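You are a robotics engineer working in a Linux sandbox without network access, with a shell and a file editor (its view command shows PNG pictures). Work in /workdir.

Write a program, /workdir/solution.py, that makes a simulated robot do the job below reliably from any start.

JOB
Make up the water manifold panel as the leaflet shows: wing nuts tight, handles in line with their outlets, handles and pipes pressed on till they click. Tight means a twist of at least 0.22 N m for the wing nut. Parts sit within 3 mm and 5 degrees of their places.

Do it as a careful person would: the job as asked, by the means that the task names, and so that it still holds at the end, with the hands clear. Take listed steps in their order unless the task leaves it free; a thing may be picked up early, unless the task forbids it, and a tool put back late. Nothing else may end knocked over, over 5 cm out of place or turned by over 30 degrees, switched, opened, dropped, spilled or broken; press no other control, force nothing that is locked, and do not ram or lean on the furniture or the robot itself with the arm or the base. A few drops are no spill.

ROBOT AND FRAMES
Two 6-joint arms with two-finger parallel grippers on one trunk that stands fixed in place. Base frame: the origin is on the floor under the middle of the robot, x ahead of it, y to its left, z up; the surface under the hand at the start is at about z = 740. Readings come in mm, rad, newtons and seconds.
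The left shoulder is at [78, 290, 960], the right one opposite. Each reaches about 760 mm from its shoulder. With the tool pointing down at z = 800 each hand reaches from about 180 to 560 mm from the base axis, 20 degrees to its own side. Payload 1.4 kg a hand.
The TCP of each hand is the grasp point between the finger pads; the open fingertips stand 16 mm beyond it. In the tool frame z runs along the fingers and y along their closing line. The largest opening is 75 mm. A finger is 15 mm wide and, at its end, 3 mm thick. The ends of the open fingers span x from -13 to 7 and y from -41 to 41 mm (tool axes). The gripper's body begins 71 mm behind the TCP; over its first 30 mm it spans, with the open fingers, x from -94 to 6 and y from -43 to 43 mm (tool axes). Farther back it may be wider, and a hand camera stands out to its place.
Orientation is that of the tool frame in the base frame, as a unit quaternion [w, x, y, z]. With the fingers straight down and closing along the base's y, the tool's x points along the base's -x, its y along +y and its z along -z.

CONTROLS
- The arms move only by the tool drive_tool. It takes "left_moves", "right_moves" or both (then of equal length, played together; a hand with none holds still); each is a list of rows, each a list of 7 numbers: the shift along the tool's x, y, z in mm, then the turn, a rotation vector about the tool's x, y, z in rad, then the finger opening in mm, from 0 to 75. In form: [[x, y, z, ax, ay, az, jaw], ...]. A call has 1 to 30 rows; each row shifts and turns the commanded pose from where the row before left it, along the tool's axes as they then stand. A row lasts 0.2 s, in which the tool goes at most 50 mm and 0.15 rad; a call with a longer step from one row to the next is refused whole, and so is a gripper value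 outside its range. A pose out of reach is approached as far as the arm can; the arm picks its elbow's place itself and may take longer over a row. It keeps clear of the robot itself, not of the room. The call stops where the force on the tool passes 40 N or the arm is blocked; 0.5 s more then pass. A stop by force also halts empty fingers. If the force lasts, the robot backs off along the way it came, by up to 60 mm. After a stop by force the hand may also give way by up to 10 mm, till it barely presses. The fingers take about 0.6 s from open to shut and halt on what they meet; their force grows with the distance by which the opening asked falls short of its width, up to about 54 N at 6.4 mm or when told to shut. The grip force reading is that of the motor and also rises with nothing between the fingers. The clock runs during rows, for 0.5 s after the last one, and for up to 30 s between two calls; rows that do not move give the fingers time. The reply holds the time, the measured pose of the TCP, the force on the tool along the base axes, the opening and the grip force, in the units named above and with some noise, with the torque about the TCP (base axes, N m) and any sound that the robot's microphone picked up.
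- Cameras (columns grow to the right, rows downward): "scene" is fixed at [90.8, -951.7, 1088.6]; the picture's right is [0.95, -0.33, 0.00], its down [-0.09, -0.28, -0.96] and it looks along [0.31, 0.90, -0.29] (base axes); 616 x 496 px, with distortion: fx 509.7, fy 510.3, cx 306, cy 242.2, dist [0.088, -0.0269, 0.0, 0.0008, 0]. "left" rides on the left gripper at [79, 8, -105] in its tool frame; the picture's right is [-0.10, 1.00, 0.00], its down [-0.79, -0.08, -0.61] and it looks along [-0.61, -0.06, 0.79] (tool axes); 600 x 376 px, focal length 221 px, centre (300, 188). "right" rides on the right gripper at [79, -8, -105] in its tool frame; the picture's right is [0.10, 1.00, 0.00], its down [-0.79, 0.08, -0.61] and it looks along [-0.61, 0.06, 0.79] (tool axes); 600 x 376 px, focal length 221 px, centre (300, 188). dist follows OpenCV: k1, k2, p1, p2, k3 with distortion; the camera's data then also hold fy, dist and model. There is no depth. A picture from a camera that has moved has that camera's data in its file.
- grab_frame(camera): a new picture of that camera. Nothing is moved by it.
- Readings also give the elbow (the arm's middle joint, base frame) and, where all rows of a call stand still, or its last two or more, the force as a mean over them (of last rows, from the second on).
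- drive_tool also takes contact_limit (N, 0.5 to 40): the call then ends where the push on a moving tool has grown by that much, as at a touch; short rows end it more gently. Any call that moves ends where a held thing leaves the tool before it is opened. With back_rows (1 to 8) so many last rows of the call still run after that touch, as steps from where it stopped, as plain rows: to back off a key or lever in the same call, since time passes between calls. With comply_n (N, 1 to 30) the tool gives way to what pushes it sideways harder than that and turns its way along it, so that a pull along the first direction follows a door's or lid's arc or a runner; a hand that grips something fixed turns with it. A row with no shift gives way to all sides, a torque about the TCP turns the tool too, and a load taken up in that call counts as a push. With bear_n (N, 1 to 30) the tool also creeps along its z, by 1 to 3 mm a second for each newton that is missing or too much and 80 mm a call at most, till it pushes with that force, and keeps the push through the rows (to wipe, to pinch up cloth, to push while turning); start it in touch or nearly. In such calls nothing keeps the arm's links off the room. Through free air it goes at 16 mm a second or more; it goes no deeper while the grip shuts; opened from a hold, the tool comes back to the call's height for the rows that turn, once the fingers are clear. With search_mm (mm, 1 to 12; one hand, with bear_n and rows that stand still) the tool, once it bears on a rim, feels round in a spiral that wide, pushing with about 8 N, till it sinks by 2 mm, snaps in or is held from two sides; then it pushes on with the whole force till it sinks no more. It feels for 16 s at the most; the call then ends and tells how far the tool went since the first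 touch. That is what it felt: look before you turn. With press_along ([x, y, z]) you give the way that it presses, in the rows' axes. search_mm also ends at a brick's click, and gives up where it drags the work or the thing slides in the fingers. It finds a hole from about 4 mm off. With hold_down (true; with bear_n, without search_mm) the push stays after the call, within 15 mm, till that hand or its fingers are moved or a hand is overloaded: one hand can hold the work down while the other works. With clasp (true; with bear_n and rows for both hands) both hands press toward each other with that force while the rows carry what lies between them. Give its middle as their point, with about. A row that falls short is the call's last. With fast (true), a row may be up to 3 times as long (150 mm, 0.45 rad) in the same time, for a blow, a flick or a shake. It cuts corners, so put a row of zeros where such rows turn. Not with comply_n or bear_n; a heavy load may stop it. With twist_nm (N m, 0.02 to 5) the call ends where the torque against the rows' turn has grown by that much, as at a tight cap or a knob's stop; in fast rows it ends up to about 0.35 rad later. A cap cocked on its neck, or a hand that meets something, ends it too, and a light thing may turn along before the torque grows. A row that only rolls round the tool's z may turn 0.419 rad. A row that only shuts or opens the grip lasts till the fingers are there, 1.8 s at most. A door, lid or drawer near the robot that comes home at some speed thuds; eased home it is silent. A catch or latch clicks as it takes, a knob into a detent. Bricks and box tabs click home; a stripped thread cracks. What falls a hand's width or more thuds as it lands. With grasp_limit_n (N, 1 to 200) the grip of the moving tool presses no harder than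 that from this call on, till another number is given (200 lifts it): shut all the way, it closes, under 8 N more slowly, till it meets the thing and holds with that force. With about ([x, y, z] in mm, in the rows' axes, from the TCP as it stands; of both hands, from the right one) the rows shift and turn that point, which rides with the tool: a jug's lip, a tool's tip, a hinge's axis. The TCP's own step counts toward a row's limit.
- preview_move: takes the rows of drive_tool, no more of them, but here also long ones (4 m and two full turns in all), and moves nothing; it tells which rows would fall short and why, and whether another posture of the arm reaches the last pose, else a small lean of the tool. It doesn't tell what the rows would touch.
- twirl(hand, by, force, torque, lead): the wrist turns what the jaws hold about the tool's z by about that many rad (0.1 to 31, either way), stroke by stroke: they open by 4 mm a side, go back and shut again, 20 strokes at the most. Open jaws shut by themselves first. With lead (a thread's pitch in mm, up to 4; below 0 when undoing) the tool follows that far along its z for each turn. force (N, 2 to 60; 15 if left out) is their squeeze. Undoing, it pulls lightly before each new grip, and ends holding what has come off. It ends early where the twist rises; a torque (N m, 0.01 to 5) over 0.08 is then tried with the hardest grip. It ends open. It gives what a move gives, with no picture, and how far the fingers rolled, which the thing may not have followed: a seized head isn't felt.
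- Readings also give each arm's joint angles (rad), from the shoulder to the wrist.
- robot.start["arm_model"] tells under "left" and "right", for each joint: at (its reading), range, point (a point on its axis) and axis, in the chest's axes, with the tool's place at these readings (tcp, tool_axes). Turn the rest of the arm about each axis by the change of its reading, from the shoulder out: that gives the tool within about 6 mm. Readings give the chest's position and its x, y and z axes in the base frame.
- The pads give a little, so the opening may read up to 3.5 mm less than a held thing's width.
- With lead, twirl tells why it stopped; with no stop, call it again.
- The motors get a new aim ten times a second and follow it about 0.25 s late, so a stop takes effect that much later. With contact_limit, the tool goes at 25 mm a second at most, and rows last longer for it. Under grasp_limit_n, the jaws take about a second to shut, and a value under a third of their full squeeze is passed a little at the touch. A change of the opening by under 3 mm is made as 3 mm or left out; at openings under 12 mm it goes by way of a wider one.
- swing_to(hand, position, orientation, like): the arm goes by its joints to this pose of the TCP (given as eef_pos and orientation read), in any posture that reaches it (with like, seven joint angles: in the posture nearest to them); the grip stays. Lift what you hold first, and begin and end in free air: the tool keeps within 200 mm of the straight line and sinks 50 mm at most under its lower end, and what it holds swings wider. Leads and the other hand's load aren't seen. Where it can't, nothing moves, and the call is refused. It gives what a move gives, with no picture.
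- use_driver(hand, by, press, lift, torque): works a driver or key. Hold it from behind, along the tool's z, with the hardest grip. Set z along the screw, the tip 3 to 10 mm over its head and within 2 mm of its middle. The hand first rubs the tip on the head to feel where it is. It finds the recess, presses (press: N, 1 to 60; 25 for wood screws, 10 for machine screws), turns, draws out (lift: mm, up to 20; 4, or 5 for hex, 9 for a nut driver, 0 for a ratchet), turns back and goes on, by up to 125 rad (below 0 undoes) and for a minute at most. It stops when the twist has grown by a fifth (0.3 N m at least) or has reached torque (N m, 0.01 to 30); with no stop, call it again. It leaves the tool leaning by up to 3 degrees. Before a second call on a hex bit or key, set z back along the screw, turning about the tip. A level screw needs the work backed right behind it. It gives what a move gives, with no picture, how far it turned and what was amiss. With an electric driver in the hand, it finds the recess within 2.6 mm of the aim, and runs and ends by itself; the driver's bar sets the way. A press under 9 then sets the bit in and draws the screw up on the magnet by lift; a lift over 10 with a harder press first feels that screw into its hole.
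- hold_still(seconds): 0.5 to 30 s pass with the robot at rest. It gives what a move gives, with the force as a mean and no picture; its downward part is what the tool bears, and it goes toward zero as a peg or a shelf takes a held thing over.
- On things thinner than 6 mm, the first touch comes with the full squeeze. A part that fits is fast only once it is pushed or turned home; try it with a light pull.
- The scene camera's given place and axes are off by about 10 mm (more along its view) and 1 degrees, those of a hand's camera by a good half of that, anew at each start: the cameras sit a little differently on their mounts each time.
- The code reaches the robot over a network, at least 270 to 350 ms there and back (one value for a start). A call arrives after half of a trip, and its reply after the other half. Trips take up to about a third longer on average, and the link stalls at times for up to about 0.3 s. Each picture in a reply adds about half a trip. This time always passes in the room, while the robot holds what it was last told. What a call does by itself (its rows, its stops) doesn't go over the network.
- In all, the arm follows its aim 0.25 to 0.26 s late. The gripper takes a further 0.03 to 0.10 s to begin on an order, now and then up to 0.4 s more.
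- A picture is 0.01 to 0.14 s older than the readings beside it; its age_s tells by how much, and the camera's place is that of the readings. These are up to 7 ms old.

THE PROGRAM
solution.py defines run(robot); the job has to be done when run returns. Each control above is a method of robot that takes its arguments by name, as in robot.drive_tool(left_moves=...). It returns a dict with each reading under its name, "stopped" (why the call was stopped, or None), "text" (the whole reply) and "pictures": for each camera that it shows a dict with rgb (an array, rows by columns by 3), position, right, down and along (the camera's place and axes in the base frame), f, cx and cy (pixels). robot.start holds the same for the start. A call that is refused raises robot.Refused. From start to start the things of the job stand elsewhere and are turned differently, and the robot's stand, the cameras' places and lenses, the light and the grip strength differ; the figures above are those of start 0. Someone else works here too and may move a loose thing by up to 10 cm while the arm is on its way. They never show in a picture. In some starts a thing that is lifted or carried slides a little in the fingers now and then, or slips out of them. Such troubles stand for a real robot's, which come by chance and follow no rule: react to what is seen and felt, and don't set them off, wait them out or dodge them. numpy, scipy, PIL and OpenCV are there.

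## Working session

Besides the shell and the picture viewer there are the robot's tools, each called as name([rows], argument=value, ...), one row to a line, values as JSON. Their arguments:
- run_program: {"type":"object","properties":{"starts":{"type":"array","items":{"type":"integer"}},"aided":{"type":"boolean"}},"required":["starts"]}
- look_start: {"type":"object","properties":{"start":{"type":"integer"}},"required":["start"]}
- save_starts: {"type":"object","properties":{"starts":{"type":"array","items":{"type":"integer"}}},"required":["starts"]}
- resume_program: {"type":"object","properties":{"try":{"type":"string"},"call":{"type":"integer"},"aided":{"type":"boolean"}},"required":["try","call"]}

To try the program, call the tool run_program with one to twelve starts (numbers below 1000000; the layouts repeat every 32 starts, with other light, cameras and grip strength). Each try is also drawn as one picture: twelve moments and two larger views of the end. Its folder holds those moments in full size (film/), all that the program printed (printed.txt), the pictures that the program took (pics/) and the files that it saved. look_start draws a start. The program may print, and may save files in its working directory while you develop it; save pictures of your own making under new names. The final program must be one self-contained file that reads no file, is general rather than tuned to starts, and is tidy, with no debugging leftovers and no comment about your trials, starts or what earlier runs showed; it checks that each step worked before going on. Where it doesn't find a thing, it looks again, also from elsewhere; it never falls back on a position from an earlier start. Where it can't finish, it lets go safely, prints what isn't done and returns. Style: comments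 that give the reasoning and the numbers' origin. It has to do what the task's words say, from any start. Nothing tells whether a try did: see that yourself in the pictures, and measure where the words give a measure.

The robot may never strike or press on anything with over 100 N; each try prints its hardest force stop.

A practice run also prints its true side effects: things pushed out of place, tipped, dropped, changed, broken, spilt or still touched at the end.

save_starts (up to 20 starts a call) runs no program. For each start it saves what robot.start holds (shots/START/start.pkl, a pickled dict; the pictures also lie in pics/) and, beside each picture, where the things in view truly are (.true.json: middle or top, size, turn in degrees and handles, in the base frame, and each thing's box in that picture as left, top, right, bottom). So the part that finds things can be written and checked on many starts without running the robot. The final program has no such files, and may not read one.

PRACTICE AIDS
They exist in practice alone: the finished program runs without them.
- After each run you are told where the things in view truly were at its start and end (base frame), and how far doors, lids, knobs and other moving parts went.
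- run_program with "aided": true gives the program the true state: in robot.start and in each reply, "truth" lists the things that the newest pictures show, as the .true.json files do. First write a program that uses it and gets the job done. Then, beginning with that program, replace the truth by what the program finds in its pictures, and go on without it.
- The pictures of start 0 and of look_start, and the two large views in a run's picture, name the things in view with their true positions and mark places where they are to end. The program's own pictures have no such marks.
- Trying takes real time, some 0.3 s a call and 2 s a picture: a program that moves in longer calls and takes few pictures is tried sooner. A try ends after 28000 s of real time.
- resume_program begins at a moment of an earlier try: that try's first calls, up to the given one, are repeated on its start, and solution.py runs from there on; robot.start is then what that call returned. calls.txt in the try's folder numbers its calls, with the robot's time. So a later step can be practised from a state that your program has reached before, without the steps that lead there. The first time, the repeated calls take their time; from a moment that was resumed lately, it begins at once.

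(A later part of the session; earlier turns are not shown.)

```bash
cd /workdir; cat src/job.py
```

```text
# ---------------------------------------------------------------- the job

def seat_at(x, y, z):
    return pose(None, [x, y, z])


class Job(Hands):
    """The leaflet's steps. A part counts as fitted, and gets its seat, only once a picture shows it there."""
    SIDE = {RED: 1, BLUE: -1}   # each manifold's outlets rest on the strip of its colour
    THREAD_Z = 58               # a nut slips this low over the stud's plain tip, by the pictures
    SNUG_Z = BAR_Z + 12.8       # and meets the bar here
    NUT_CLEAR = 50              # the opening that leaves 6 mm beside the wings' tips
    # By how much a part may seem to be off its seat: across and in height in mm, tilt and turn in degrees.
    # They leave room for my own errors within the job's 3 mm and 5 degrees; a nut is only on its way there.
    LIMITS = {'manifold': (2.3, 1.2, 1.8, 2), 'bar': (2, 1.3, 2.3, 4), 'nut': (2, 4.5, 10, 181)}
    TWIST = 0.58                # N m as read: the job's 0.22, up to 0.15 of the wrist's friction, and 0.2 to be sure

    def free(self, seats, part):
        """Those of the seats on which no other part of its kind is."""
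        taken = [carry(inv(self.panel.T), other.middle[None])[0] for other in self.parts
                 if other.kind is part.kind and other is not part and other.local is not None]
        return [seat for seat in seats if all(np.linalg.norm((seat[:3, 3] - p)[:2]) > 15 for p in taken)]

    def check(self, part, seat, glance=True):
        """Demands that the part lies on its seat; unless the last glance shows that, it is seen from two more sides."""
        def right():
            off, *angles = self.miss(part, seat)
            misses = [np.linalg.norm(off[:2]), abs(off[2]), *np.abs(angles)]
            return np.less(misses, self.LIMITS[part.name.split()[1]]).all()

        part.seat = None
        if not glance or part.misses or not right():
            part.loosen(part.doubt(0.03, 0.03, 1, 1))
            for view in self.inspect(part.middle, 30 + part.shape.radius / 2, watch=part):
                self.expect(part, view)
        if part.misses or not right():
            raise Trouble('the %s is not right on its seat' % part.name)
        part.seat = seat

    def check_again(self, part):
        self.check(part, part.seat, False)

    def unclamped(self):
        """The fitted manifolds and bars that nothing holds down yet, so that a knock may unseat them."""
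        bars, nuts = ([part for part in parts if part.seat is not None] for parts in (self.bars, self.nuts))
        manifolds = [part for part in self.manifolds[RED] + self.manifolds[BLUE] if part.seat is not None and not bars]
        return manifolds + [bar for bar in bars if all(nut.seat[1, 3] * bar.seat[1, 3] < 0 for nut in nuts)]

    def set_aside(self, part):
        places = self.stops(part)
        route = self.route(part, moved(places, 0.5 * UP), 30, 3 * (places[:, 2, 2] < 0.9))
        stop = inv(self.tray.T) @ [route.target, route.settled]
        self.take(route)
        self.set_down(route.arm, *stop)

    def clear_way(self):
        """Moves small parts aside that lie on the panel, or so near it that they are hard to reach once it is built."""
        built = [Ghost(self.manifolds[colour][0].shape, seat_at(side * SEAT_X, 0, SEAT_Z), self.panel)
                 for colour, side in self.SIDE.items()]
        built += [Ghost(self.nuts[0].shape, seat_at(0, y, self.THREAD_Z), self.panel) for y in (STUD_Y, -STUD_Y)]
        manifolds = self.manifolds[RED] + self.manifolds[BLUE]

        def pick_cost(part, but=(), more=()):
            return min(cost for arm in self.arms for cost, _ in picks(
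                arm, self.relief(arm.other.parked, but, more), self.relief(arm.other.parked, [part, *but], more), part))

        for part in self.loose():
            outside = (abs(carry(inv(self.panel.T), part.middle[None])[0, :2]) - [130, 135]).max()
            if part not in manifolds and outside < 80:
                self.review(part)
                now = pick_cost(part)
                if now >= NEVER and pick_cost(part, manifolds) < NEVER:   # it is free once the manifolds have gone
                    continue
                if outside < 0 or pick_cost(part, manifolds, built) > min(now + 3, 6):
                    self.set_aside(part)

    def fit_manifold(self, part):
        self.clear_way()
        # 8 mm over its seat the round body is still 2 mm clear of the saddles' posts.
        arm, seat = self.bring(part, [seat_at(self.SIDE[part.colour] * SEAT_X, 0, SEAT_Z)], 40)
        self.offer(arm, seat, 8)
        self.enter(arm, seat, 8, 6.8)
        self.let_go(arm, self.panel.T @ seat, self.panel, 0.01, 0.015, 1, 1)
        self.check(part, seat)

    def fit_bar(self, part):
        mouth = STUD_TOP - BAR_Z
        arm, seat = self.bring(part, self.free([seat_at(0, y, BAR_Z) for y in (STUD_Y, -STUD_Y)], part), mouth + 24)
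        self.offer(arm, seat, mouth)
        for depth in 7.5, 17:   # a first, short try tips it little in the fingers if it misses the stud
            self.enter(arm, seat, mouth, depth)
        # Its hole has 1 mm of play. It keeps inward till it is below the fence's top, 7.5 mm
        # up, then outward to pass the manifolds' collars, which stand 3.9 mm above the seat.
        for height, outward in (4.5, -1.5), (-1.5, 2.5):
            place = self.panel.T @ moved(seat, outward * np.sign(seat[1, 3]) * Y)
            arm.settle(self.over(arm, place, height), 1.3)
        self.let_go(arm, self.panel.T @ seat, self.panel, 0.02, 0.04, 0.7, 1.2)
        self.check(part, seat, False)   # from its end, a bar that has tipped up looks much like a level one

    def start_nut(self, part):
        mouth = STUD_TOP - self.THREAD_Z
        self.review(part)
        studs = self.free([seat_at(0, y, self.THREAD_Z) for y in (STUD_Y, -STUD_Y)], part)
        for stud in studs:   # if it has caught the thread after all, a pull would lift the panel
            off = self.miss(part, stud)[0]
            if np.linalg.norm(off[:2]) < 4 and off[2] < 4:
                return self.check(part, moved(stud, min(off[2], 0) * UP), False)
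        seats = [stud @ pose(spin(Z, a)) for stud in studs for a in np.radians(range(0, 180, 15))]
        arm, seat = self.bring(part, seats, mouth + 24)
        self.offer(arm, seat, mouth)
        if any(bar.misses >= 2 and bar.seat[1, 3] * seat[1, 3] > 0 for bar in self.bars):
            raise Trouble('I do not see the clamp bar under the wing nut')
        self.enter(arm, seat, mouth, 4.3)
        self.let_go(arm, self.panel.T @ seat, self.panel, 0.15, 0.03, 0.5, 1.2)
        self.check(part, seat)

    def on_stud(self, nut, turn=0):
        """The nut's pose, set true on its stud and turned clockwise so far along the thread of 1 mm pitch."""
        L = inv(self.panel.T) @ nut.T
        yaw, height = np.arctan2(L[1, 0], L[0, 0]) - turn, L[2, 3] - turn / 2 / np.pi
        return self.panel.T @ pose(spin(Z, yaw), [*nut.seat[:2, 3], height])

    def to_go(self, nut):
        return (inv(self.panel.T) @ nut.T)[2, 3] - self.SNUG_Z

    def watch_nut(self, arm, nut):
        self.expect(nut, self.look(arm, nut, **self.SPUN))

    def plan_stroke(self, nut, snug):
        """The arm, the grip and the turns of the longest stroke about the stud, leaning if it is far."""
        turns, kind, plans = np.arange(25) * 0.135, nut.kind, []
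        # The fingers' ends keep 1.5 mm over the bar, or they would shut on it too: near it they take the hub higher up.
        ends = carry(kind.grips, skin(kind.width)[:, None, SKIN[:, 2] > 9])[..., 2].min(-1)
        grips = moved(kind.grips, (1.2 - self.to_go(nut) - ends).clip(0, 5)[..., None] * Z)
        T = np.array([self.on_stud(nut, turn) for turn in turns])[:, None, None] @ grips
        for arm in self.arms:
            costs = pose_costs(arm, self.relief(arm.other.parked, [nut]), T, self.NUT_CLEAR, 20).reshape(len(turns), -1)
            able = np.cumprod(costs < NEVER, 0)
            count = able.sum(0)
            worth = turns[1] * count - 0.3 * (costs * able).sum(0) / count.clip(1)
            worth -= 0.1 * np.repeat(kind.depth - 8, len(kind.same))
            # Under a strong twist the pads slip off the wings' tips, while on the hub the wings catch them.
            worth -= 0.6 * snug * np.repeat(kind.by_tips, len(kind.same)) + 0.3 * (arm is not self.nearest(nut.middle))
            if nut.stalls:   # another kind of grip tells best whether it was the nut that stopped the last one
                worth -= 2 * np.repeat(kind.width == kind.width[nut.way], len(kind.same))
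            worth -= NEVER * (count < 4)
            k = worth.argmax()
            plans.append((worth[k], arm, k // len(kind.same), grips.reshape(-1, 4, 4)[k], turns[1:count[k]]))
        worth, *plan = max(plans, key=lambda plan: plan[0])
        if worth < -NEVER / 2:
            raise Trouble('no hand can turn the wing nut')
        return plan

    def stroke(self, nut, snug):
        """Turns the nut by one stroke; tells whether the twist ended it.

        The robot's stop only notices a twist that grows, so near the end I turn by 0.3 rad
        or so at a time, which adds about 0.15 N m, and read the twist myself."""
        for _ in range(3):   # the nut may have lagged behind the last stroke
            arm, way, grip, turns = self.plan_stroke(nut, snug)
            planned = self.on_stud(nut)
            self.park(arm.other)
            arm.jaw = self.NUT_CLEAR
            arm.go(backed(planned @ grip, 20), self.relief(arm.other.column))
            self.watch_nut(arm, nut)
            if apart(self.on_stud(nut), planned)[1] < 0.2:
                break
        else:
            raise Trouble('I am not sure how the wing nut stands')
        arm.settle(self.on_stud(nut) @ grip, 2.5)
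        arm.grip(0)
        if not nut.kind.suits(way, arm.opening):
            raise Trouble('the grip on the wing nut reads %.1f mm' % arm.opening)
        nut.way, start, hold = way, arm.T, inv(self.on_stud(nut)) @ arm.T
        curve, twist, stopped = [self.on_stud(nut, turn) @ hold for turn in turns], 0, None
        nut.peaks.append(0)
        while curve and twist < self.TWIST and not stopped:
            count = len(curve) if not snug else 3 if twist < 0.3 else 2
            stopped, curve = arm.follow(curve[:count], twist_nm=self.TWIST if snug else 0.45), curve[count:]
            twist = arm.reply[arm.hand + '_ft_torque'][2]
            nut.twists.append(twist)
            nut.peaks[-1] = max(nut.peaks[-1], twist)
        stalled = twist >= self.TWIST or 'torque' in str(stopped)
        turned = (0.5 - rotvec(arm.T[:3, :3] @ start[:3, :3].T)[2]) % (2 * np.pi) - 0.5
        nut.lay(self.on_stud(nut, turned), self.panel, 0.1, 0.01, 0.3, 0.4)
        self.panel.loosen(spread(Z, 0.004, 0, 0.7, 0))
        for part in self.bars + self.manifolds[RED] + self.manifolds[BLUE]:   # till clamped, they shift in their play
            part.loosen(part.doubt(0.004, 0, 0.6, 0))
        arm.relax()
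        arm.grip(self.NUT_CLEAR)
        arm.loosen(1)
        arm.line(backed(arm.T, 28), 9, 3 if stalled else 1)
        if stalled:
            self.watch_nut(arm, nut)
        return stalled

    def tighten(self, nut):
        """It is tight when it bears the full twist and lies on the bar.

        Its twist builds up over a radian or more; one that comes all at once may be the hand meeting something.
        Leaning pads may slip before the full twist: then less of a margin will do, if stroke after stroke shows it."""
        for _ in range(45):
            if nut.stalls == 3:   # each further one would add to the strain on the thread
                raise Trouble('the wing nut jams above the bar')
            snug = nut.stalls > 0 or self.to_go(nut) < 1.8   # a stroke goes 0.5 mm, and I see its height to about 1
            nut.stalls = nut.stalls + 1 if self.stroke(nut, snug) else 0
            sure = nut.stalls > 1 or nut.stalls and max(nut.twists[-4:-1], default=0) > 0.27
            sure = sure or min(nut.peaks[-2:]) > 0.47 or min(nut.peaks[-3:]) > 0.41
            if snug and sure and self.to_go(nut) < 0.5 + max(nut.stalls, 1):
                nut.tight = True
                return
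        raise Trouble('the wing nut does not get tight')

    def fit_nut(self, nut):
        if nut.seat is None or nut.misses >= 2:
            nut.seat = None
            self.start_nut(nut)
        self.tighten(nut)

    def sight(self, part):
        """Looks from above at a handle left loose on its stem: seen along its blades, a turn hardly shows."""
        if part.kind.small and part.carrier is self.panel and part.local is not None:
            part.loosen(part.doubt(0.1, 0, 0, 0))
            self.inspect(part.middle, 30 + part.shape.radius / 2, watch=part, **self.SPUN)

    def start_on(self, part, x, z, mouth, *how):
        """Sets a part loosely on a branch of the manifold of its colour."""
        self.sight(part)
        manifold, = self.manifolds[part.colour]
        x0, y0 = (inv(self.panel.T) @ manifold.T)[:2, 3]   # it has a millimetre or two of play in its saddles
        seats = [seat_at(x0 + self.SIDE[part.colour] * x, y0 + y, SEAT_Z + z) for y in BRANCHES]
        arm, seat = self.bring(part, self.free(seats, part), mouth + 24)
        self.offer(arm, seat, mouth)
        self.enter(arm, seat, mouth, *how)
        return arm, seat

    def press(self, arm, local, place, depth):
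        """Pushes straight down till it clicks, by so many mm at most."""
        with suppress(Trouble):   # a stop by force only ends the push
            self.lower(arm, local, place, -depth, 7, 45, 0)
        self.panel.loosen(spread(Z, 0.004, 0, 0.7, 0))

    def press_home(self, arm, seat):
        """Presses the held part on till it clicks. Then it is fast: a pull would take the panel along."""
        part = arm.held
        part.presses += 1
        self.press(arm, part.local, self.panel.T @ seat, 8)
        try:
            self.let_go(arm, self.panel.T @ seat, self.panel, 0.08, 0.015, 0.5, 1.2)
        finally:   # only now, since the fingers may lever it off again as the soft wrist springs back
            part.seat = seat if arm.clicked else None
        # The pads slide at about 25 N, and a click may take more. A bare push may turn a handle,
        # so that is first gripped anew.
        if part.seat is None and (part.presses > 1 or not part.kind.small):
            self.press_on_top(part, seat)
        if part.seat is None:
            raise Trouble('the %s has not clicked' % part.name)

    def press_on_top(self, part, seat):
        """Pushes a part that stands loose on its seat on the middle of its top, with the shut fingers' lowest point."""
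        self.sight(part)
        if part.kind.small and abs(self.miss(part, seat)[2]) > 2.5:
            return
        R = tool(*DICE.uniform([-np.pi, 0, -np.pi], [np.pi, 1.3, np.pi], (5000, 3)).T)
        tips = np.outer(1 - 4.5 * (6 * R[:, 2, 0]).clip(-1, 1), X) + FINGER[0, 0] * Z   # their end is 9 mm wide
        T = poses(R, carry(part.T, part.shape.corners.max(0)[None] * Z) - np.einsum('nij,nj->ni', R, tips))
        costs = np.array([pose_costs(arm, self.relief(arm.other.parked), moved(T, 6 * UP), 0, 25) +
                          pose_costs(arm, self.relief(arm.other.parked, [part]), moved(T, -4 * UP), 0, 25)
                          for arm in self.arms])
        costs += 6 * R[:, 2, 0].clip(0) * part.kind.small   # on the fingers' sloping edge a handle rolls away
        if costs.min() >= NEVER:
            return
        arm, T = self.arms[costs.min(1).argmin()], T[costs.min(0).argmin()]
        local, arm.sounds = inv(T) @ part.T, ''
        self.park(arm.other)
        arm.go(moved(T, 25 * UP), self.relief(arm.other.column))
        arm.grip(0)
        part.lay(self.panel.T @ moved(seat, self.miss(part, seat)[0]), self.panel, 0.05, 0.01, 0.5, 0.8)
        view = self.expect(part, self.look(arm, part))
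        if part.kind.small and (abs(self.miss(part, seat)[2]) > 2.5 or (view.share(part) or 0) < self.SURE):
            raise Trouble('the %s has turned out of line' % part.name)
        arm.line_up(moved(part.T @ inv(local), 5 * UP))
        self.press(arm, local, part.T, 13)   # the tips sink some way into a pipe's mouth
        arm.relax()
        arm.loosen(1)
        arm.line(moved(arm.T, 30 * UP), 9, 3)
        part.seat = seat if arm.clicked else None
        self.expect(part, self.look(arm, part))

    def fit_handle(self, part):
        """Once clicked it can't be turned, so it is pressed only when it is seen in line."""
        stem = STEM_X, STEM_FOOT, STEM_TOP - STEM_FOOT, 3.5
        arm, seat = self.start_on(part, *stem)
        if lean_of(arm.T) > 0.8 and not arm.clicked:   # the stem keeps it upright for a steeper grip
            self.let_go(arm, self.panel.T @ moved(seat, 2 * UP), self.panel, 0.15, 0.03, 0.7, 1.5)
            arm, seat = self.start_on(part, *stem)
        for _ in range(5):
            shift, _, turn = self.miss(part, seat)
            if abs(turn) < 1.4 or arm.clicked:
                return self.press_home(arm, seat)
            arm.settle(self.over(arm, self.panel.T @ seat, shift[2]), 1.6)
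            arm.loosen(1)
            self.expect(part, self.look(arm))
        raise Trouble('the %s does not come into line' % part.name)

    def fit_pipe(self, part):
        """It is pressed only once it is 7 mm deep: for the first 4 it may still hang on the socket's chamfer.

        Seen from the side, only its width tells how far off it is, so it may seem to lie up to 9 mm aside."""
        self.press_home(*self.start_on(part, SOCKET_X, SOCKET_TOP - SOCKET_DEPTH, SOCKET_DEPTH, 7, 9))

    def look_over(self):
        """A last look from two sides. What has clicked can't be taken off again, so a miss is only reported."""
        for part in self.parts:
            part.misses = 0
        self.inspect(self.panel.T[:3, 3], 160)

    def to_do(self):
        """The first of the leaflet's steps that is not done, and the parts that it still lacks."""
        if not self.surveyed:
            return lambda _: self.survey(), [self.tray]
        missed = [part for part in self.unclamped() if part.misses >= 2]
        if missed:
            return self.check_again, missed
        far, near = (RED, BLUE) if self.panel.T[0, 0] > 0 else (BLUE, RED)   # in this order, so as not to reach over
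        steps = ((self.fit_manifold, self.manifolds[far] + self.manifolds[near]),
                 (self.fit_bar, self.bars),
                 (self.fit_nut, self.nuts),
                 (self.fit_handle, self.handles[far] + self.handles[near]),
                 (self.fit_pipe, self.pipes[far] + self.pipes[near]))
        for step, parts in steps:
            parts = [part for part in parts if part.seat is None or part in self.nuts and not part.tight]
            if parts:
                return step, parts
        return None, []

    def attempt(self, step, *args):
        """Tells whether the step worked; it begins by clearing up if the one before did not."""
        try:
            if self.troubled:
                self.recover()
            step(*args)
            self.troubled = False
        except (Trouble, self.robot.Refused) as trouble:
            print('Trouble:', trouble)
            self.troubled = True
        return not self.troubled

    def build(self):
        """Works till all is done, or till the parts of a step have given trouble 15 times each."""
        troubles = Counter()
        while True:
            step, parts = self.to_do()
            # Taking another part first may free it; one that is left loose on the panel first gets two more tries.
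            part = min(parts, key=lambda part: troubles[part] - 2.5 * (part.carrier is self.panel), default=None)
            if part is None or troubles[part] >= 15:
                break
            if not self.attempt(step, part):
                troubles[part] += 3 if part.local is None else 1   # to search the whole bench in vain counts more
        if step is None:
            self.attempt(self.look_over)
        for _ in range(4):
            if all(self.attempt(self.park, arm) for arm in self.arms):
                break


def run(robot):
    job = Job(robot)
    job.build()
    undone = Counter(part.name + ' not fitted' for part in job.parts if part.seat is None)
    undone += Counter(part.name + ' gone from its seat' for part in job.parts
                      if part.seat is not None and part.misses >= 2)
    undone += Counter('wing nut not tight' for nut in job.nuts if not nut.tight)
    lacks = ', '.join('%d x %s' % (count, what) for what, count in undone.items())
    print('Not done: ' + lacks if undone else 'The panel is made up.')
```

```bash
cd /workdir; cat src/hands.py; ls runs/039_start1000/pics | grep png | sort -n | tail -70 | tr '\n' ' '
```

```text
# ---------------------------------------------------------------- handling

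class Hands(Lookout):
    """Takes parts up, turns them by setting them down, and offers them to their seats."""

    def stops(self, part):
        """The poses in which a part can be set down: in each way that it can lie, turned in steps of 30 degrees,
        on a free spot handy for each arm and one that both reach. For want of room, where it lay at first."""
        relief = self.relief(but=[part])
        level = (abs(relief.height - self.tray.T[2, 3]) < 3).astype('u1')
        p = carry(self.tray.T, np.mgrid[-150:151:10, -380:381:10, 0:1].reshape(3, -1).T)
        free = cv2.distanceTransform(level, cv2.DIST_L2, 3).ravel()[relief.cells(p)] - part.shape.radius
        if free.max() < 3:
            return (self.tray.T @ (inv(self.tray.T) @ part.T if part.home is None else part.home))[None]
        far = np.array([np.linalg.norm((p - arm.chain.point[0])[:, :2], axis=1) for arm in self.arms])
        spots = []
        for awkward in (*abs(far - 360), far.max(0) - 400):   # 360 mm out, the hand can lean every way
            spot = p[(awkward / 100 + 20 / free.clip(0.01)).argmin()]
            if all(np.linalg.norm(spot - other) > 40 for other in spots):
                spots.append(spot)
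        turns = spin(UP, np.radians(range(0, 360, 30)))
        return np.array([pose(turn, spot) @ rest for spot in spots for rest in part.kind.rests for turn in turns])

    def route(self, part, goals, rise, extra=0):
        """Plans the part's way to one of these poses, from which the hand must be able to rise so far."""
        def goal_costs(arm, relief, T, opening):
            costs = pose_costs(arm, relief, T, opening, rise) + np.reshape(extra, (-1, 1, 1))
            # The part may sit a few degrees off in the fingers, and the camera aims it best from above.
            ok = costs < NEVER
            sight = unit(T[ok, :3, :3] @ arm.lens[:3, 3])
            costs[ok] += 35 * (0.18 - arm.room(T[ok])).clip(0) + 4 * (0.6 - sight[:, 2]).clip(0)
            return costs

        reliefs = {arm: self.relief(arm.other.parked, [part]) for arm in self.arms}
        options = {arm: picks(arm, self.relief(arm.other.parked), reliefs[arm], part) for arm in self.arms}
        route = Route(part, options, reliefs, goals, goal_costs, self.stops(part))
        if route.cost >= NEVER:   # the first time it gets a closer look, and the others go first
            part.misses, part.baulks = 2, part.baulks + 1
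            if part.baulks > 1:
                self.shove(part)
            raise Trouble('I find no way to grip the %s and put it in place' % part.name)
        return route

    def shove(self, part):
        """Pushes a part that can't be gripped where it lies toward more room, if there is a way to."""
        brink = [Ghost(brink_shape(), np.eye(4), self.tray)]
        plans = [(*shoves(arm, *(self.relief(arm.other.parked, but, brink) for but in ([], [part]))), arm)
                 for arm in self.arms]
        cost, T, shift, arm = min(plans, key=lambda plan: plan[0])
        if cost < NEVER / 2:
            start, arm.jaw = inv(self.tray.T) @ T, 0.0
            self.park(arm.other)
            arm.go(backed(T, 35), self.relief(arm.other.column))
            for back, shake in (17, 3), (0, 2):
                self.look(arm)
                arm.settle(backed(self.tray.T @ start, back), shake)
            way = [moved(self.tray.T @ start, shift * share) for share in np.linspace(0, 1, 13)[1:]]
            arm.follow(way, contact_limit=18)
            arm.relax()
            arm.line(backed(moved(arm.T, -3 * unit(shift)), 35), 9, 3)
            part.lay(moved(part.T, 0.7 * shift), self.tray, 0.2, 0.02, 5, 0.5)
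            part.misses = 2

    def roomy(self, T, part, width):
        """The opening that keeps the fingers best clear of a part and its neighbours, with nothing else between."""
        relief, openings = self.relief(), np.minimum(width + np.arange(6, 25, 2), 75)
        slack = np.min([relief.slack(np.array([backed(T, way)] * len(openings)), openings)
                        for way in (0, 7, 14, 25)], 0)
        swept = np.minimum.accumulate(self.relief(but=[part]).slack(np.array([T] * len(openings)), openings))
        return openings[(np.minimum(slack, swept).clip(None, 2) - abs(openings - width - 16) / 100).argmax()]

    def expect(self, thing, view):
        if self.gone(thing, view):
            thing.misses = 2
            raise Trouble('the %s is not where I thought' % thing.name)
        return view

    def take(self, route):
        part, arm, planned = route.part, route.arm, route.part.T
        width = part.kind.width[route.way]
        self.park(arm.other)
        arm.jaw = self.roomy(part.T @ route.pick, part, width)
        arm.go(backed(part.T @ route.pick, 35), self.relief(arm.other.column))
        part.loosen(part.doubt(0.02, 0.01, 0.7, 0.3))
        for back, approach, shake in (17, arm.settle, 3), (0, arm.line_up, 2):
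            view = self.expect(part, self.look(arm, part))
            if part.kind.small and part.carrier is self.tray:
                self.reconsider(part, view)
            if np.dot(apart(part.T, planned), (1, part.shape.radius)) > 8:
                raise Trouble('the %s lies otherwise than I planned for' % part.name)
            approach(backed(part.T @ route.pick, back), shake)
        # The jaws centre the part and square a long one to their pads; a small one they square in part only.
        off, askew = inv(arm.T) @ part.T @ route.grip, 0.5 * part.kind.small
        step = np.r_[rotvec(off[:3, :3]), off[:3, 3]] * [askew, 1, askew, 1, 0, 1]
        arm.grip(0)
        part.way, part.width = route.way, width
        part.home = inv(self.tray.T) @ part.T if part.home is None else part.home
        if not part.kind.suits(route.way, arm.opening):
            self.misgripped(arm, part)
            raise Trouble('the grip on the %s reads %.1f mm' % (part.name, arm.opening))
        A, part.baulks = adjoint(route.hold), 0
        doubt = np.r_[[0.015 if part.kind.small else 0.025] * 3, 0.7, 0.4, 0.7] + abs(step) * [1, 0, 1, 0, 0, 0]
        part.put(arm.T @ nudge(step) @ inv(route.hold), A @ np.diag(doubt ** 2) @ A.T, arm)
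        part.loosen(part.doubt(0.06, 0, 0, 0))   # the finger that comes first may turn it where it lies
        arm.hold(part)
        arm.line(moved(arm.T, 34 * UP), 8, 2)   # the pipes stand 20 mm deep in their blocks
        self.expect(part, self.look(arm))

    def misgripped(self, arm, part):
        """A part that has turned in the fingers near the bench's edge is kept, to be let go over the mat."""
        part.misses, part.baulks = 2, part.baulks + 1
        part.kind.distrust(part.way)
        alone = self.relief(but=[part]).slack(moved(arm.T, 3 * UP)[None], arm.opening)[0] > 1   # nothing else is held
        if part.exposed and alone and arm.opening > 1:
            part.put(part.T, part.doubt(0.3, 0.3, 3, 3), arm)
            part.width = arm.opening + 2
            arm.hold(part)

    def over(self, arm, place, height):
        """The tool's pose that has the held part so high over a place."""
        T = moved(place @ inv(arm.held.local), height * UP)
        if arm.room(T) < -0.03:
            raise Trouble('the %s has turned in the fingers too far to be put in place' % arm.held.name)
        return T

    def let_go(self, arm, place, carrier, *doubt):
        """Opens, backs off and looks how the part has come to lie; it should be about at that place."""
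        part = arm.held
        arm.relax()
        part.lay(place, carrier, *doubt)
        arm.hold(None)
        arm.grip(self.roomy(arm.T, part, part.width))
        arm.loosen(1)
        arm.line(backed(arm.T, 35), 9, 3)
        self.expect(part, self.look(arm, part))

    def set_down(self, arm, target, settled):
        """Puts the held part down; both poses are in the tray's axes."""
        arm.go(self.over(arm, self.tray.T @ target, 22), self.relief(arm.other.column))
        self.expect(arm.held, self.look(arm))
        arm.settle(self.over(arm, self.tray.T @ target, 0), 1.7)
        self.let_go(arm, self.tray.T @ settled, self.tray, 0.1, 0.02, 2.5, 0.5)

    def bring(self, part, seats, rise):
        """Gets the part into a hand that can put it on one of these seats; returns that arm and seat."""
        for part.stops in range(7):
            self.review(part)
            route = self.route(part, self.panel.T @ np.array(seats), rise)
            stop = inv(self.tray.T) @ [route.target, route.settled]
            self.take(route)
            if route.goal is not None:
                return route.arm, seats[route.goal]
            self.set_down(route.arm, *stop)
        raise Trouble('the %s does not stay as I set it down' % part.name)

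    def miss(self, part, seat):
        """How far a part is from its seat: its shift in the panel's axes, its tilt and its turn in degrees."""
        off = inv(self.panel.T @ seat) @ part.T
        turn = np.degrees([np.arccos(min(off[2, 2], 1)), np.arctan2(off[1, 0], off[0, 0])])
        return seat[:3, :3] @ off[:3, 3], *turn

    def offer(self, arm, seat, mouth):
        """Holds the part in line with its seat, 5 mm over the height at which they would first touch."""
        arm.go(self.over(arm, self.panel.T @ seat, mouth + 24), self.relief(arm.other.column))
        self.expect(self.panel, self.expect(arm.held, self.look(arm)))
        arm.settle(self.over(arm, self.panel.T @ seat, mouth + 11))
        self.expect(arm.held, self.look(arm))
        for _ in range(3):
            arm.line_up(self.over(arm, self.panel.T @ seat, mouth + 5))
            self.expect(arm.held, self.look(arm))
            shift, tilt, turn = self.miss(arm.held, seat)
            if np.linalg.norm(shift[:2]) < 1.5 and max(tilt, abs(turn)) < 2:
                break
        if self.relief().slack(self.over(arm, self.panel.T @ seat, 3)[None], arm.opening)[0] < -0.2:
            raise Trouble('the %s has turned in the fingers, which leaves them no room' % arm.held.name)

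    def lower(self, arm, local, place, goal, step, most, shake):
        """Lowers a frame that rides with the tool till it is so high over a place, or clicks; tells if it got there.

        Each time that it stalls, it is pushed by a step harder, up to the most, in N."""
        def height():
            return (arm.T @ local - place)[2, 3]

        push, advance = 0, 7
        limit = 39 if arm.held is None else 35   # at 40 N the robot backs off, and would take a held part along
        while height() > goal and not arm.clicked:
            wanted = max(height() - advance, goal - 2)
            arm.bear(push)
            arm.settle(moved(place @ inv(local), wanted * UP), shake)
            if height() - wanted > 0.4 * advance:
                spare = min(most - push, limit - arm.force)
                if spare < 2:
                    break
                push += min(step, spare)
            advance = 1.5 if push else 4
        return height() <= goal

    def enter(self, arm, seat, mouth, depth, aside=5):
        """Lowers the part with a light tremor till a picture shows it sunk so deep past the mouth.

        Where it stays on the rim it is lifted, looked at, and tried a little to another side.
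        It may seem to lie so far aside in mm; had it sunk beside its seat, it would be nearly twice as far."""
        part, arm.sounds = arm.held, ''
        for peck in range(12):
            place = moved(self.panel.T @ seat, spin(UP, 2.4 * peck) @ X * 0.65 * np.sqrt(max(peck - 1, 0)))
            if peck:
                arm.line_up(self.over(arm, place, mouth + 4))
            sunk = self.lower(arm, part.local, place, mouth - depth, 3, 6, 1.6)
            lowest = arm.T
            arm.relax()
            if arm.clicked:
                return
            if sunk:   # or the hand has sunk alone, as the part gave way in the fingers
                arm.loosen(1)
                self.expect(part, self.look(arm))
                shift, tilt, _ = self.miss(part, seat)
                off = np.linalg.norm(shift[:2])
                if off < aside and mouth - shift[2] > depth - 1.5 and tilt < 12:
                    # The seat holds it to 2 mm; what is more is my own error, and would make me push it sideways.
                    error = self.panel.T[:3, :2] @ shift[:2] * (1 - 2 / max(off, 2))
                    part.local = inv(arm.T) @ moved(part.T, -error)
                    return
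            arm.settle(self.over(arm, self.panel.T @ seat, mouth + 6), 1.6)
            arm.loosen(1)
            self.expect(part, self.look(arm))
            # A picture tells least well how far off a small thing is; the height of the rim on which it stood does.
            sight, excess = unit(part.middle - arm.camera[:3, 3]), (lowest @ part.local - place)[2, 3] - mouth
            if not sunk and part.shape.radius < 60 and sight[2] < -0.4:
                part.local = inv(arm.T) @ moved(part.T, 0.75 * (excess.clip(-1.2, 1.2) - excess) * sight / sight[2])
        raise Trouble('the %s does not go onto its seat' % part.name)

    def recover(self):
        """Gets the hands clear and empty after a step has gone wrong."""
        for arm in self.arms:
            part = arm.held
            if part is not None and arm.opening < 0.6 * part.width - 2:
                arm.hold(None)
                part.kind.distrust(part.way)
                fall = (self.relief().top(part.middle) + 8 - part.middle[2]) * UP
                part.lay(moved(part.T, fall), self.tray, 0.1, 0.1, 2, 2)
                part.misses = 2
            arm.relax()
            arm.loosen(2)
            if arm.clearance(arm.T[None], self.relief())[0] < arm.CLEAR:
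                if arm.held is None and arm.jaw == 0:
                    arm.grip(arm.opening + 12)
                arm.line(backed(arm.T, 35) if arm.held is None else moved(arm.T, 35 * UP), 8, 3)
        if self.surveyed and self.panel.misses >= 2:
            self.find_panel_again()
        for arm in self.arms:
            if arm.held is not None:
                self.put_away(arm)

    def put_away(self, arm):
        """Sets the held part down on a free spot or where it lay, feeling for the touch, as it may be held askew."""
        part, relief = arm.held, self.relief(arm.other.column)
        places = (np.array([*self.stops(part), self.tray.T @ part.home])[:, None] @ part.kind.same).reshape(-1, 4, 4)
        T = eased(places, inv(part.local), part.kind) @ inv(part.local)
        last_resort = np.arange(len(T)) >= len(T) - len(part.kind.same)
        costs = pose_costs(arm, relief, T, part.width + 10, 32) + 9 * last_resort
        choices = *np.argsort(costs)[:5], (costs - 9 * NEVER * last_resort).argmin()
        best = next((k for k in choices if arm.way_to(arm.reading(moved(T[k], 32 * UP)), relief)), choices[0])
        arm.go(moved(T[best], 32 * UP), relief)
        arm.settle(moved(T[best], 20 * UP))
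        arm.line(moved(T[best], -2 * UP), 3, contact_limit=7)
        with suppress(Trouble):
            self.let_go(arm, places[best], self.tray, 0.1, 0.05, 2.5, 1)
        part.misses = 2
2313_right.png 2318_right.png 2322_right.png 2328_left.png 2335_right.png 2341_left.png 2347_right.png 2351_right.png 2355_right.png 2361_left.png 2367_right.png 2373_left.png 2379_right.png 2385_left.png 2391_right.png 2397_left.png 2404_right.png 2410_left.png 2414_left.png 2420_right.png 2424_right.png 2430_left.png 2436_right.png 2442_left.png 2446_left.png 2452_right.png 2456_right.png 2464_left.png 2470_right.png 2476_left.png 2482_right.png 2486_right.png 2490_right.png 2494_right.png 2498_right.png 2503_right.png 2507_right.png 2511_right.png 2515_right.png 2522_left.png 2529_right.png 2535_left.png 2541_right.png 2545_right.png 2549_right.png 2555_left.png 2561_right.png 2567_left.png 2573_right.png 2579_left.png 2585_right.png 2591_left.png 2598_right.png 2604_left.png 2608_left.png 2614_right.png 2618_right.png 2624_left.png 2630_right.png 2636_left.png 2640_left.png 2646_right.png 2650_right.png 2658_left.png 2664_right.png 2670_left.png 2676_right.png 2680_right.png 2684_right.png 2688_right.png 
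```

```bash
cd /workdir; cat runs/039_start1000/calls.txt | awk '$4!="drive_tool"' | tail -130 | awk '{printf "%s:%s:%s ", $1,$2,substr($4,1,1)}'; echo; ls runs/039_start1000/pics | grep png | sort -n | tail -130 | head -62 | tr '\n' ' '; ls tools exp
```

```text
2341:5102.6:g 2342:5108.1:s 2344:5115.4:s 2347:5121.1:g 2348:5126.1:s 2350:5131.1:s 2353:5137.9:g 2354:5144.1:s 2356:5150.4:s 2359:5157.3:g 2360:5161.9:s 2363:5166.9:g 2364:5170.4:s 2366:5175.5:s 2369:5182.6:g 2370:5187.8:s 2373:5192.6:g 2375:5200.2:s 2377:5205.9:s 2381:5215.3:g 2382:5220.1:s 2384:5227.8:s 2387:5235.9:g 2388:5241.7:s 2390:5249.2:s 2393:5255.7:g 2394:5261.4:s 2396:5267.2:s 2399:5273.7:g 2400:5281.5:s 2403:5286.4:g 2404:5288.1:s 2407:5292.4:g 2408:5299.3:s 2411:5302.6:g 2412:5304.3:s 2415:5309.6:g 2416:5317.1:s 2419:5320.4:g 2420:5322.2:s 2423:5327.9:g 2424:5337.5:s 2427:5341.8:g 2428:5343.8:s 2431:5349.1:g 2432:5357.9:s 2434:5362.5:s 2438:5372.1:g 2439:5376.5:s 2441:5384.6:s 2445:5394.0:g 2446:5399.6:s 2448:5407.4:s 2451:5414.3:g 2452:5419.9:s 2454:5426.1:s 2457:5432.4:g 2458:5440.6:s 2461:5446.5:g 2462:5455.3:s 2465:5461.8:g 2466:5469.6:s 2468:5476.8:s 2471:5484.3:g 2472:5488.8:s 2474:5495.4:s 2477:5502.2:g 2478:5507.4:s 2480:5513.4:s 2483:5519.6:g 2484:5526.8:s 2486:5532.3:s 2489:5537.6:g 2490:5544.2:s 2492:5548.8:s 2495:5555.3:g 2496:5561.9:s 2498:5567.7:s 2501:5573.7:g 2502:5579.2:s 2504:5584.3:s 2507:5590.3:g 2508:5595.5:s 2510:5600.8:s 2513:5605.9:g 2514:5611.0:s 2516:5615.4:s 2519:5621.0:g 2520:5626.1:s 2523:5631.4:g 2524:5636.3:s 2526:5641.9:s 2529:5647.0:g 2530:5650.3:s 2533:5657.6:g 2534:5662.3:s 2536:5669.1:s 2539:5674.8:g 2540:5678.3:s 2542:5683.3:s 2545:5690.0:g 2546:5694.0:s 2548:5700.0:s 2551:5706.8:g 2552:5710.4:s 2555:5715.9:g 2556:5719.1:s 2558:5724.1:s 2561:5730.6:g 2562:5737.1:s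 2565:5742.0:g 2567:5748.2:s 2569:5752.9:s 2573:5762.7:g 2574:5767.2:s 2576:5775.4:s 2579:5783.8:g 2580:5789.9:s 2582:5797.5:s 2585:5804.6:g 2586:5810.8:s 2588:5817.1:s 2591:5823.7:g 2592:5831.8:s 2595:5837.0:g 2596:5844.5:s 2599:5849.0:g 2600:5850.7:s 2603:5856.0:g 2604:5862.3:s 
2004_right.png 2010_right.png 2014_right.png 2017_right.png 2023_right.png 2028_right.png 2040_right.png 2044_right.png 2047_right.png 2052_right.png 2056_right.png 2061_right.png 2065_right.png 2068_right.png 2074_right.png 2078_right.png 2083_right.png 2087_right.png 2090_right.png 2099_right.png 2103_right.png 2108_right.png 2112_right.png 2115_right.png 2122_right.png 2126_right.png 2129_right.png 2135_right.png 2141_right.png 2150_right.png 2156_right.png 2160_right.png 2166_left.png 2169_left.png 2175_left.png 2179_left.png 2182_left.png 2186_left.png 2190_left.png 2200_left.png 2208_right.png 2211_right.png 2217_right.png 2221_right.png 2224_right.png 2228_right.png 2231_right.png 2237_right.png 2249_right.png 2253_right.png 2256_right.png 2261_right.png 2265_right.png 2268_right.png 2273_right.png 2277_right.png 2288_right.png 2295_left.png 2298_left.png 2309_right.png 2313_right.png 2318_right.png exp:
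collect.py
common.py
debug.py
e1.py
e10.py
e11.py
e2.py
e3.py
e4.py
e5.py
e6.py
e7.py
e8.py
e9.py
full.py
p11.py
p12.py
r.py
s1.py

tools:
after.py
cases.py
closefit.py
cover.py
crops.py
drift.py
drift2.py
drift3.py
ed.py
grips.py
inhand.py
leads.py
lean.py
lg.py
ls_truth.py
mk.sh
mountoff.py
mountoff2.py
mountoff3.py
mountoff4.py
off.py
ortho.py
perch.py
phantom.py
pipestat.py
plantest.py
refine.py
rel.py
resttest.py
sfm.py
shapefit.py
shapes0.py
shovetest.py
slides.py
summ.py
surv.py
surv1.py
tab.py
tints.py
tr.sh
trackp.py
trayoff.py
traytest.py
two.sh
waytest.py
work_old.txt
yawtest.py
yawtest2.py
```

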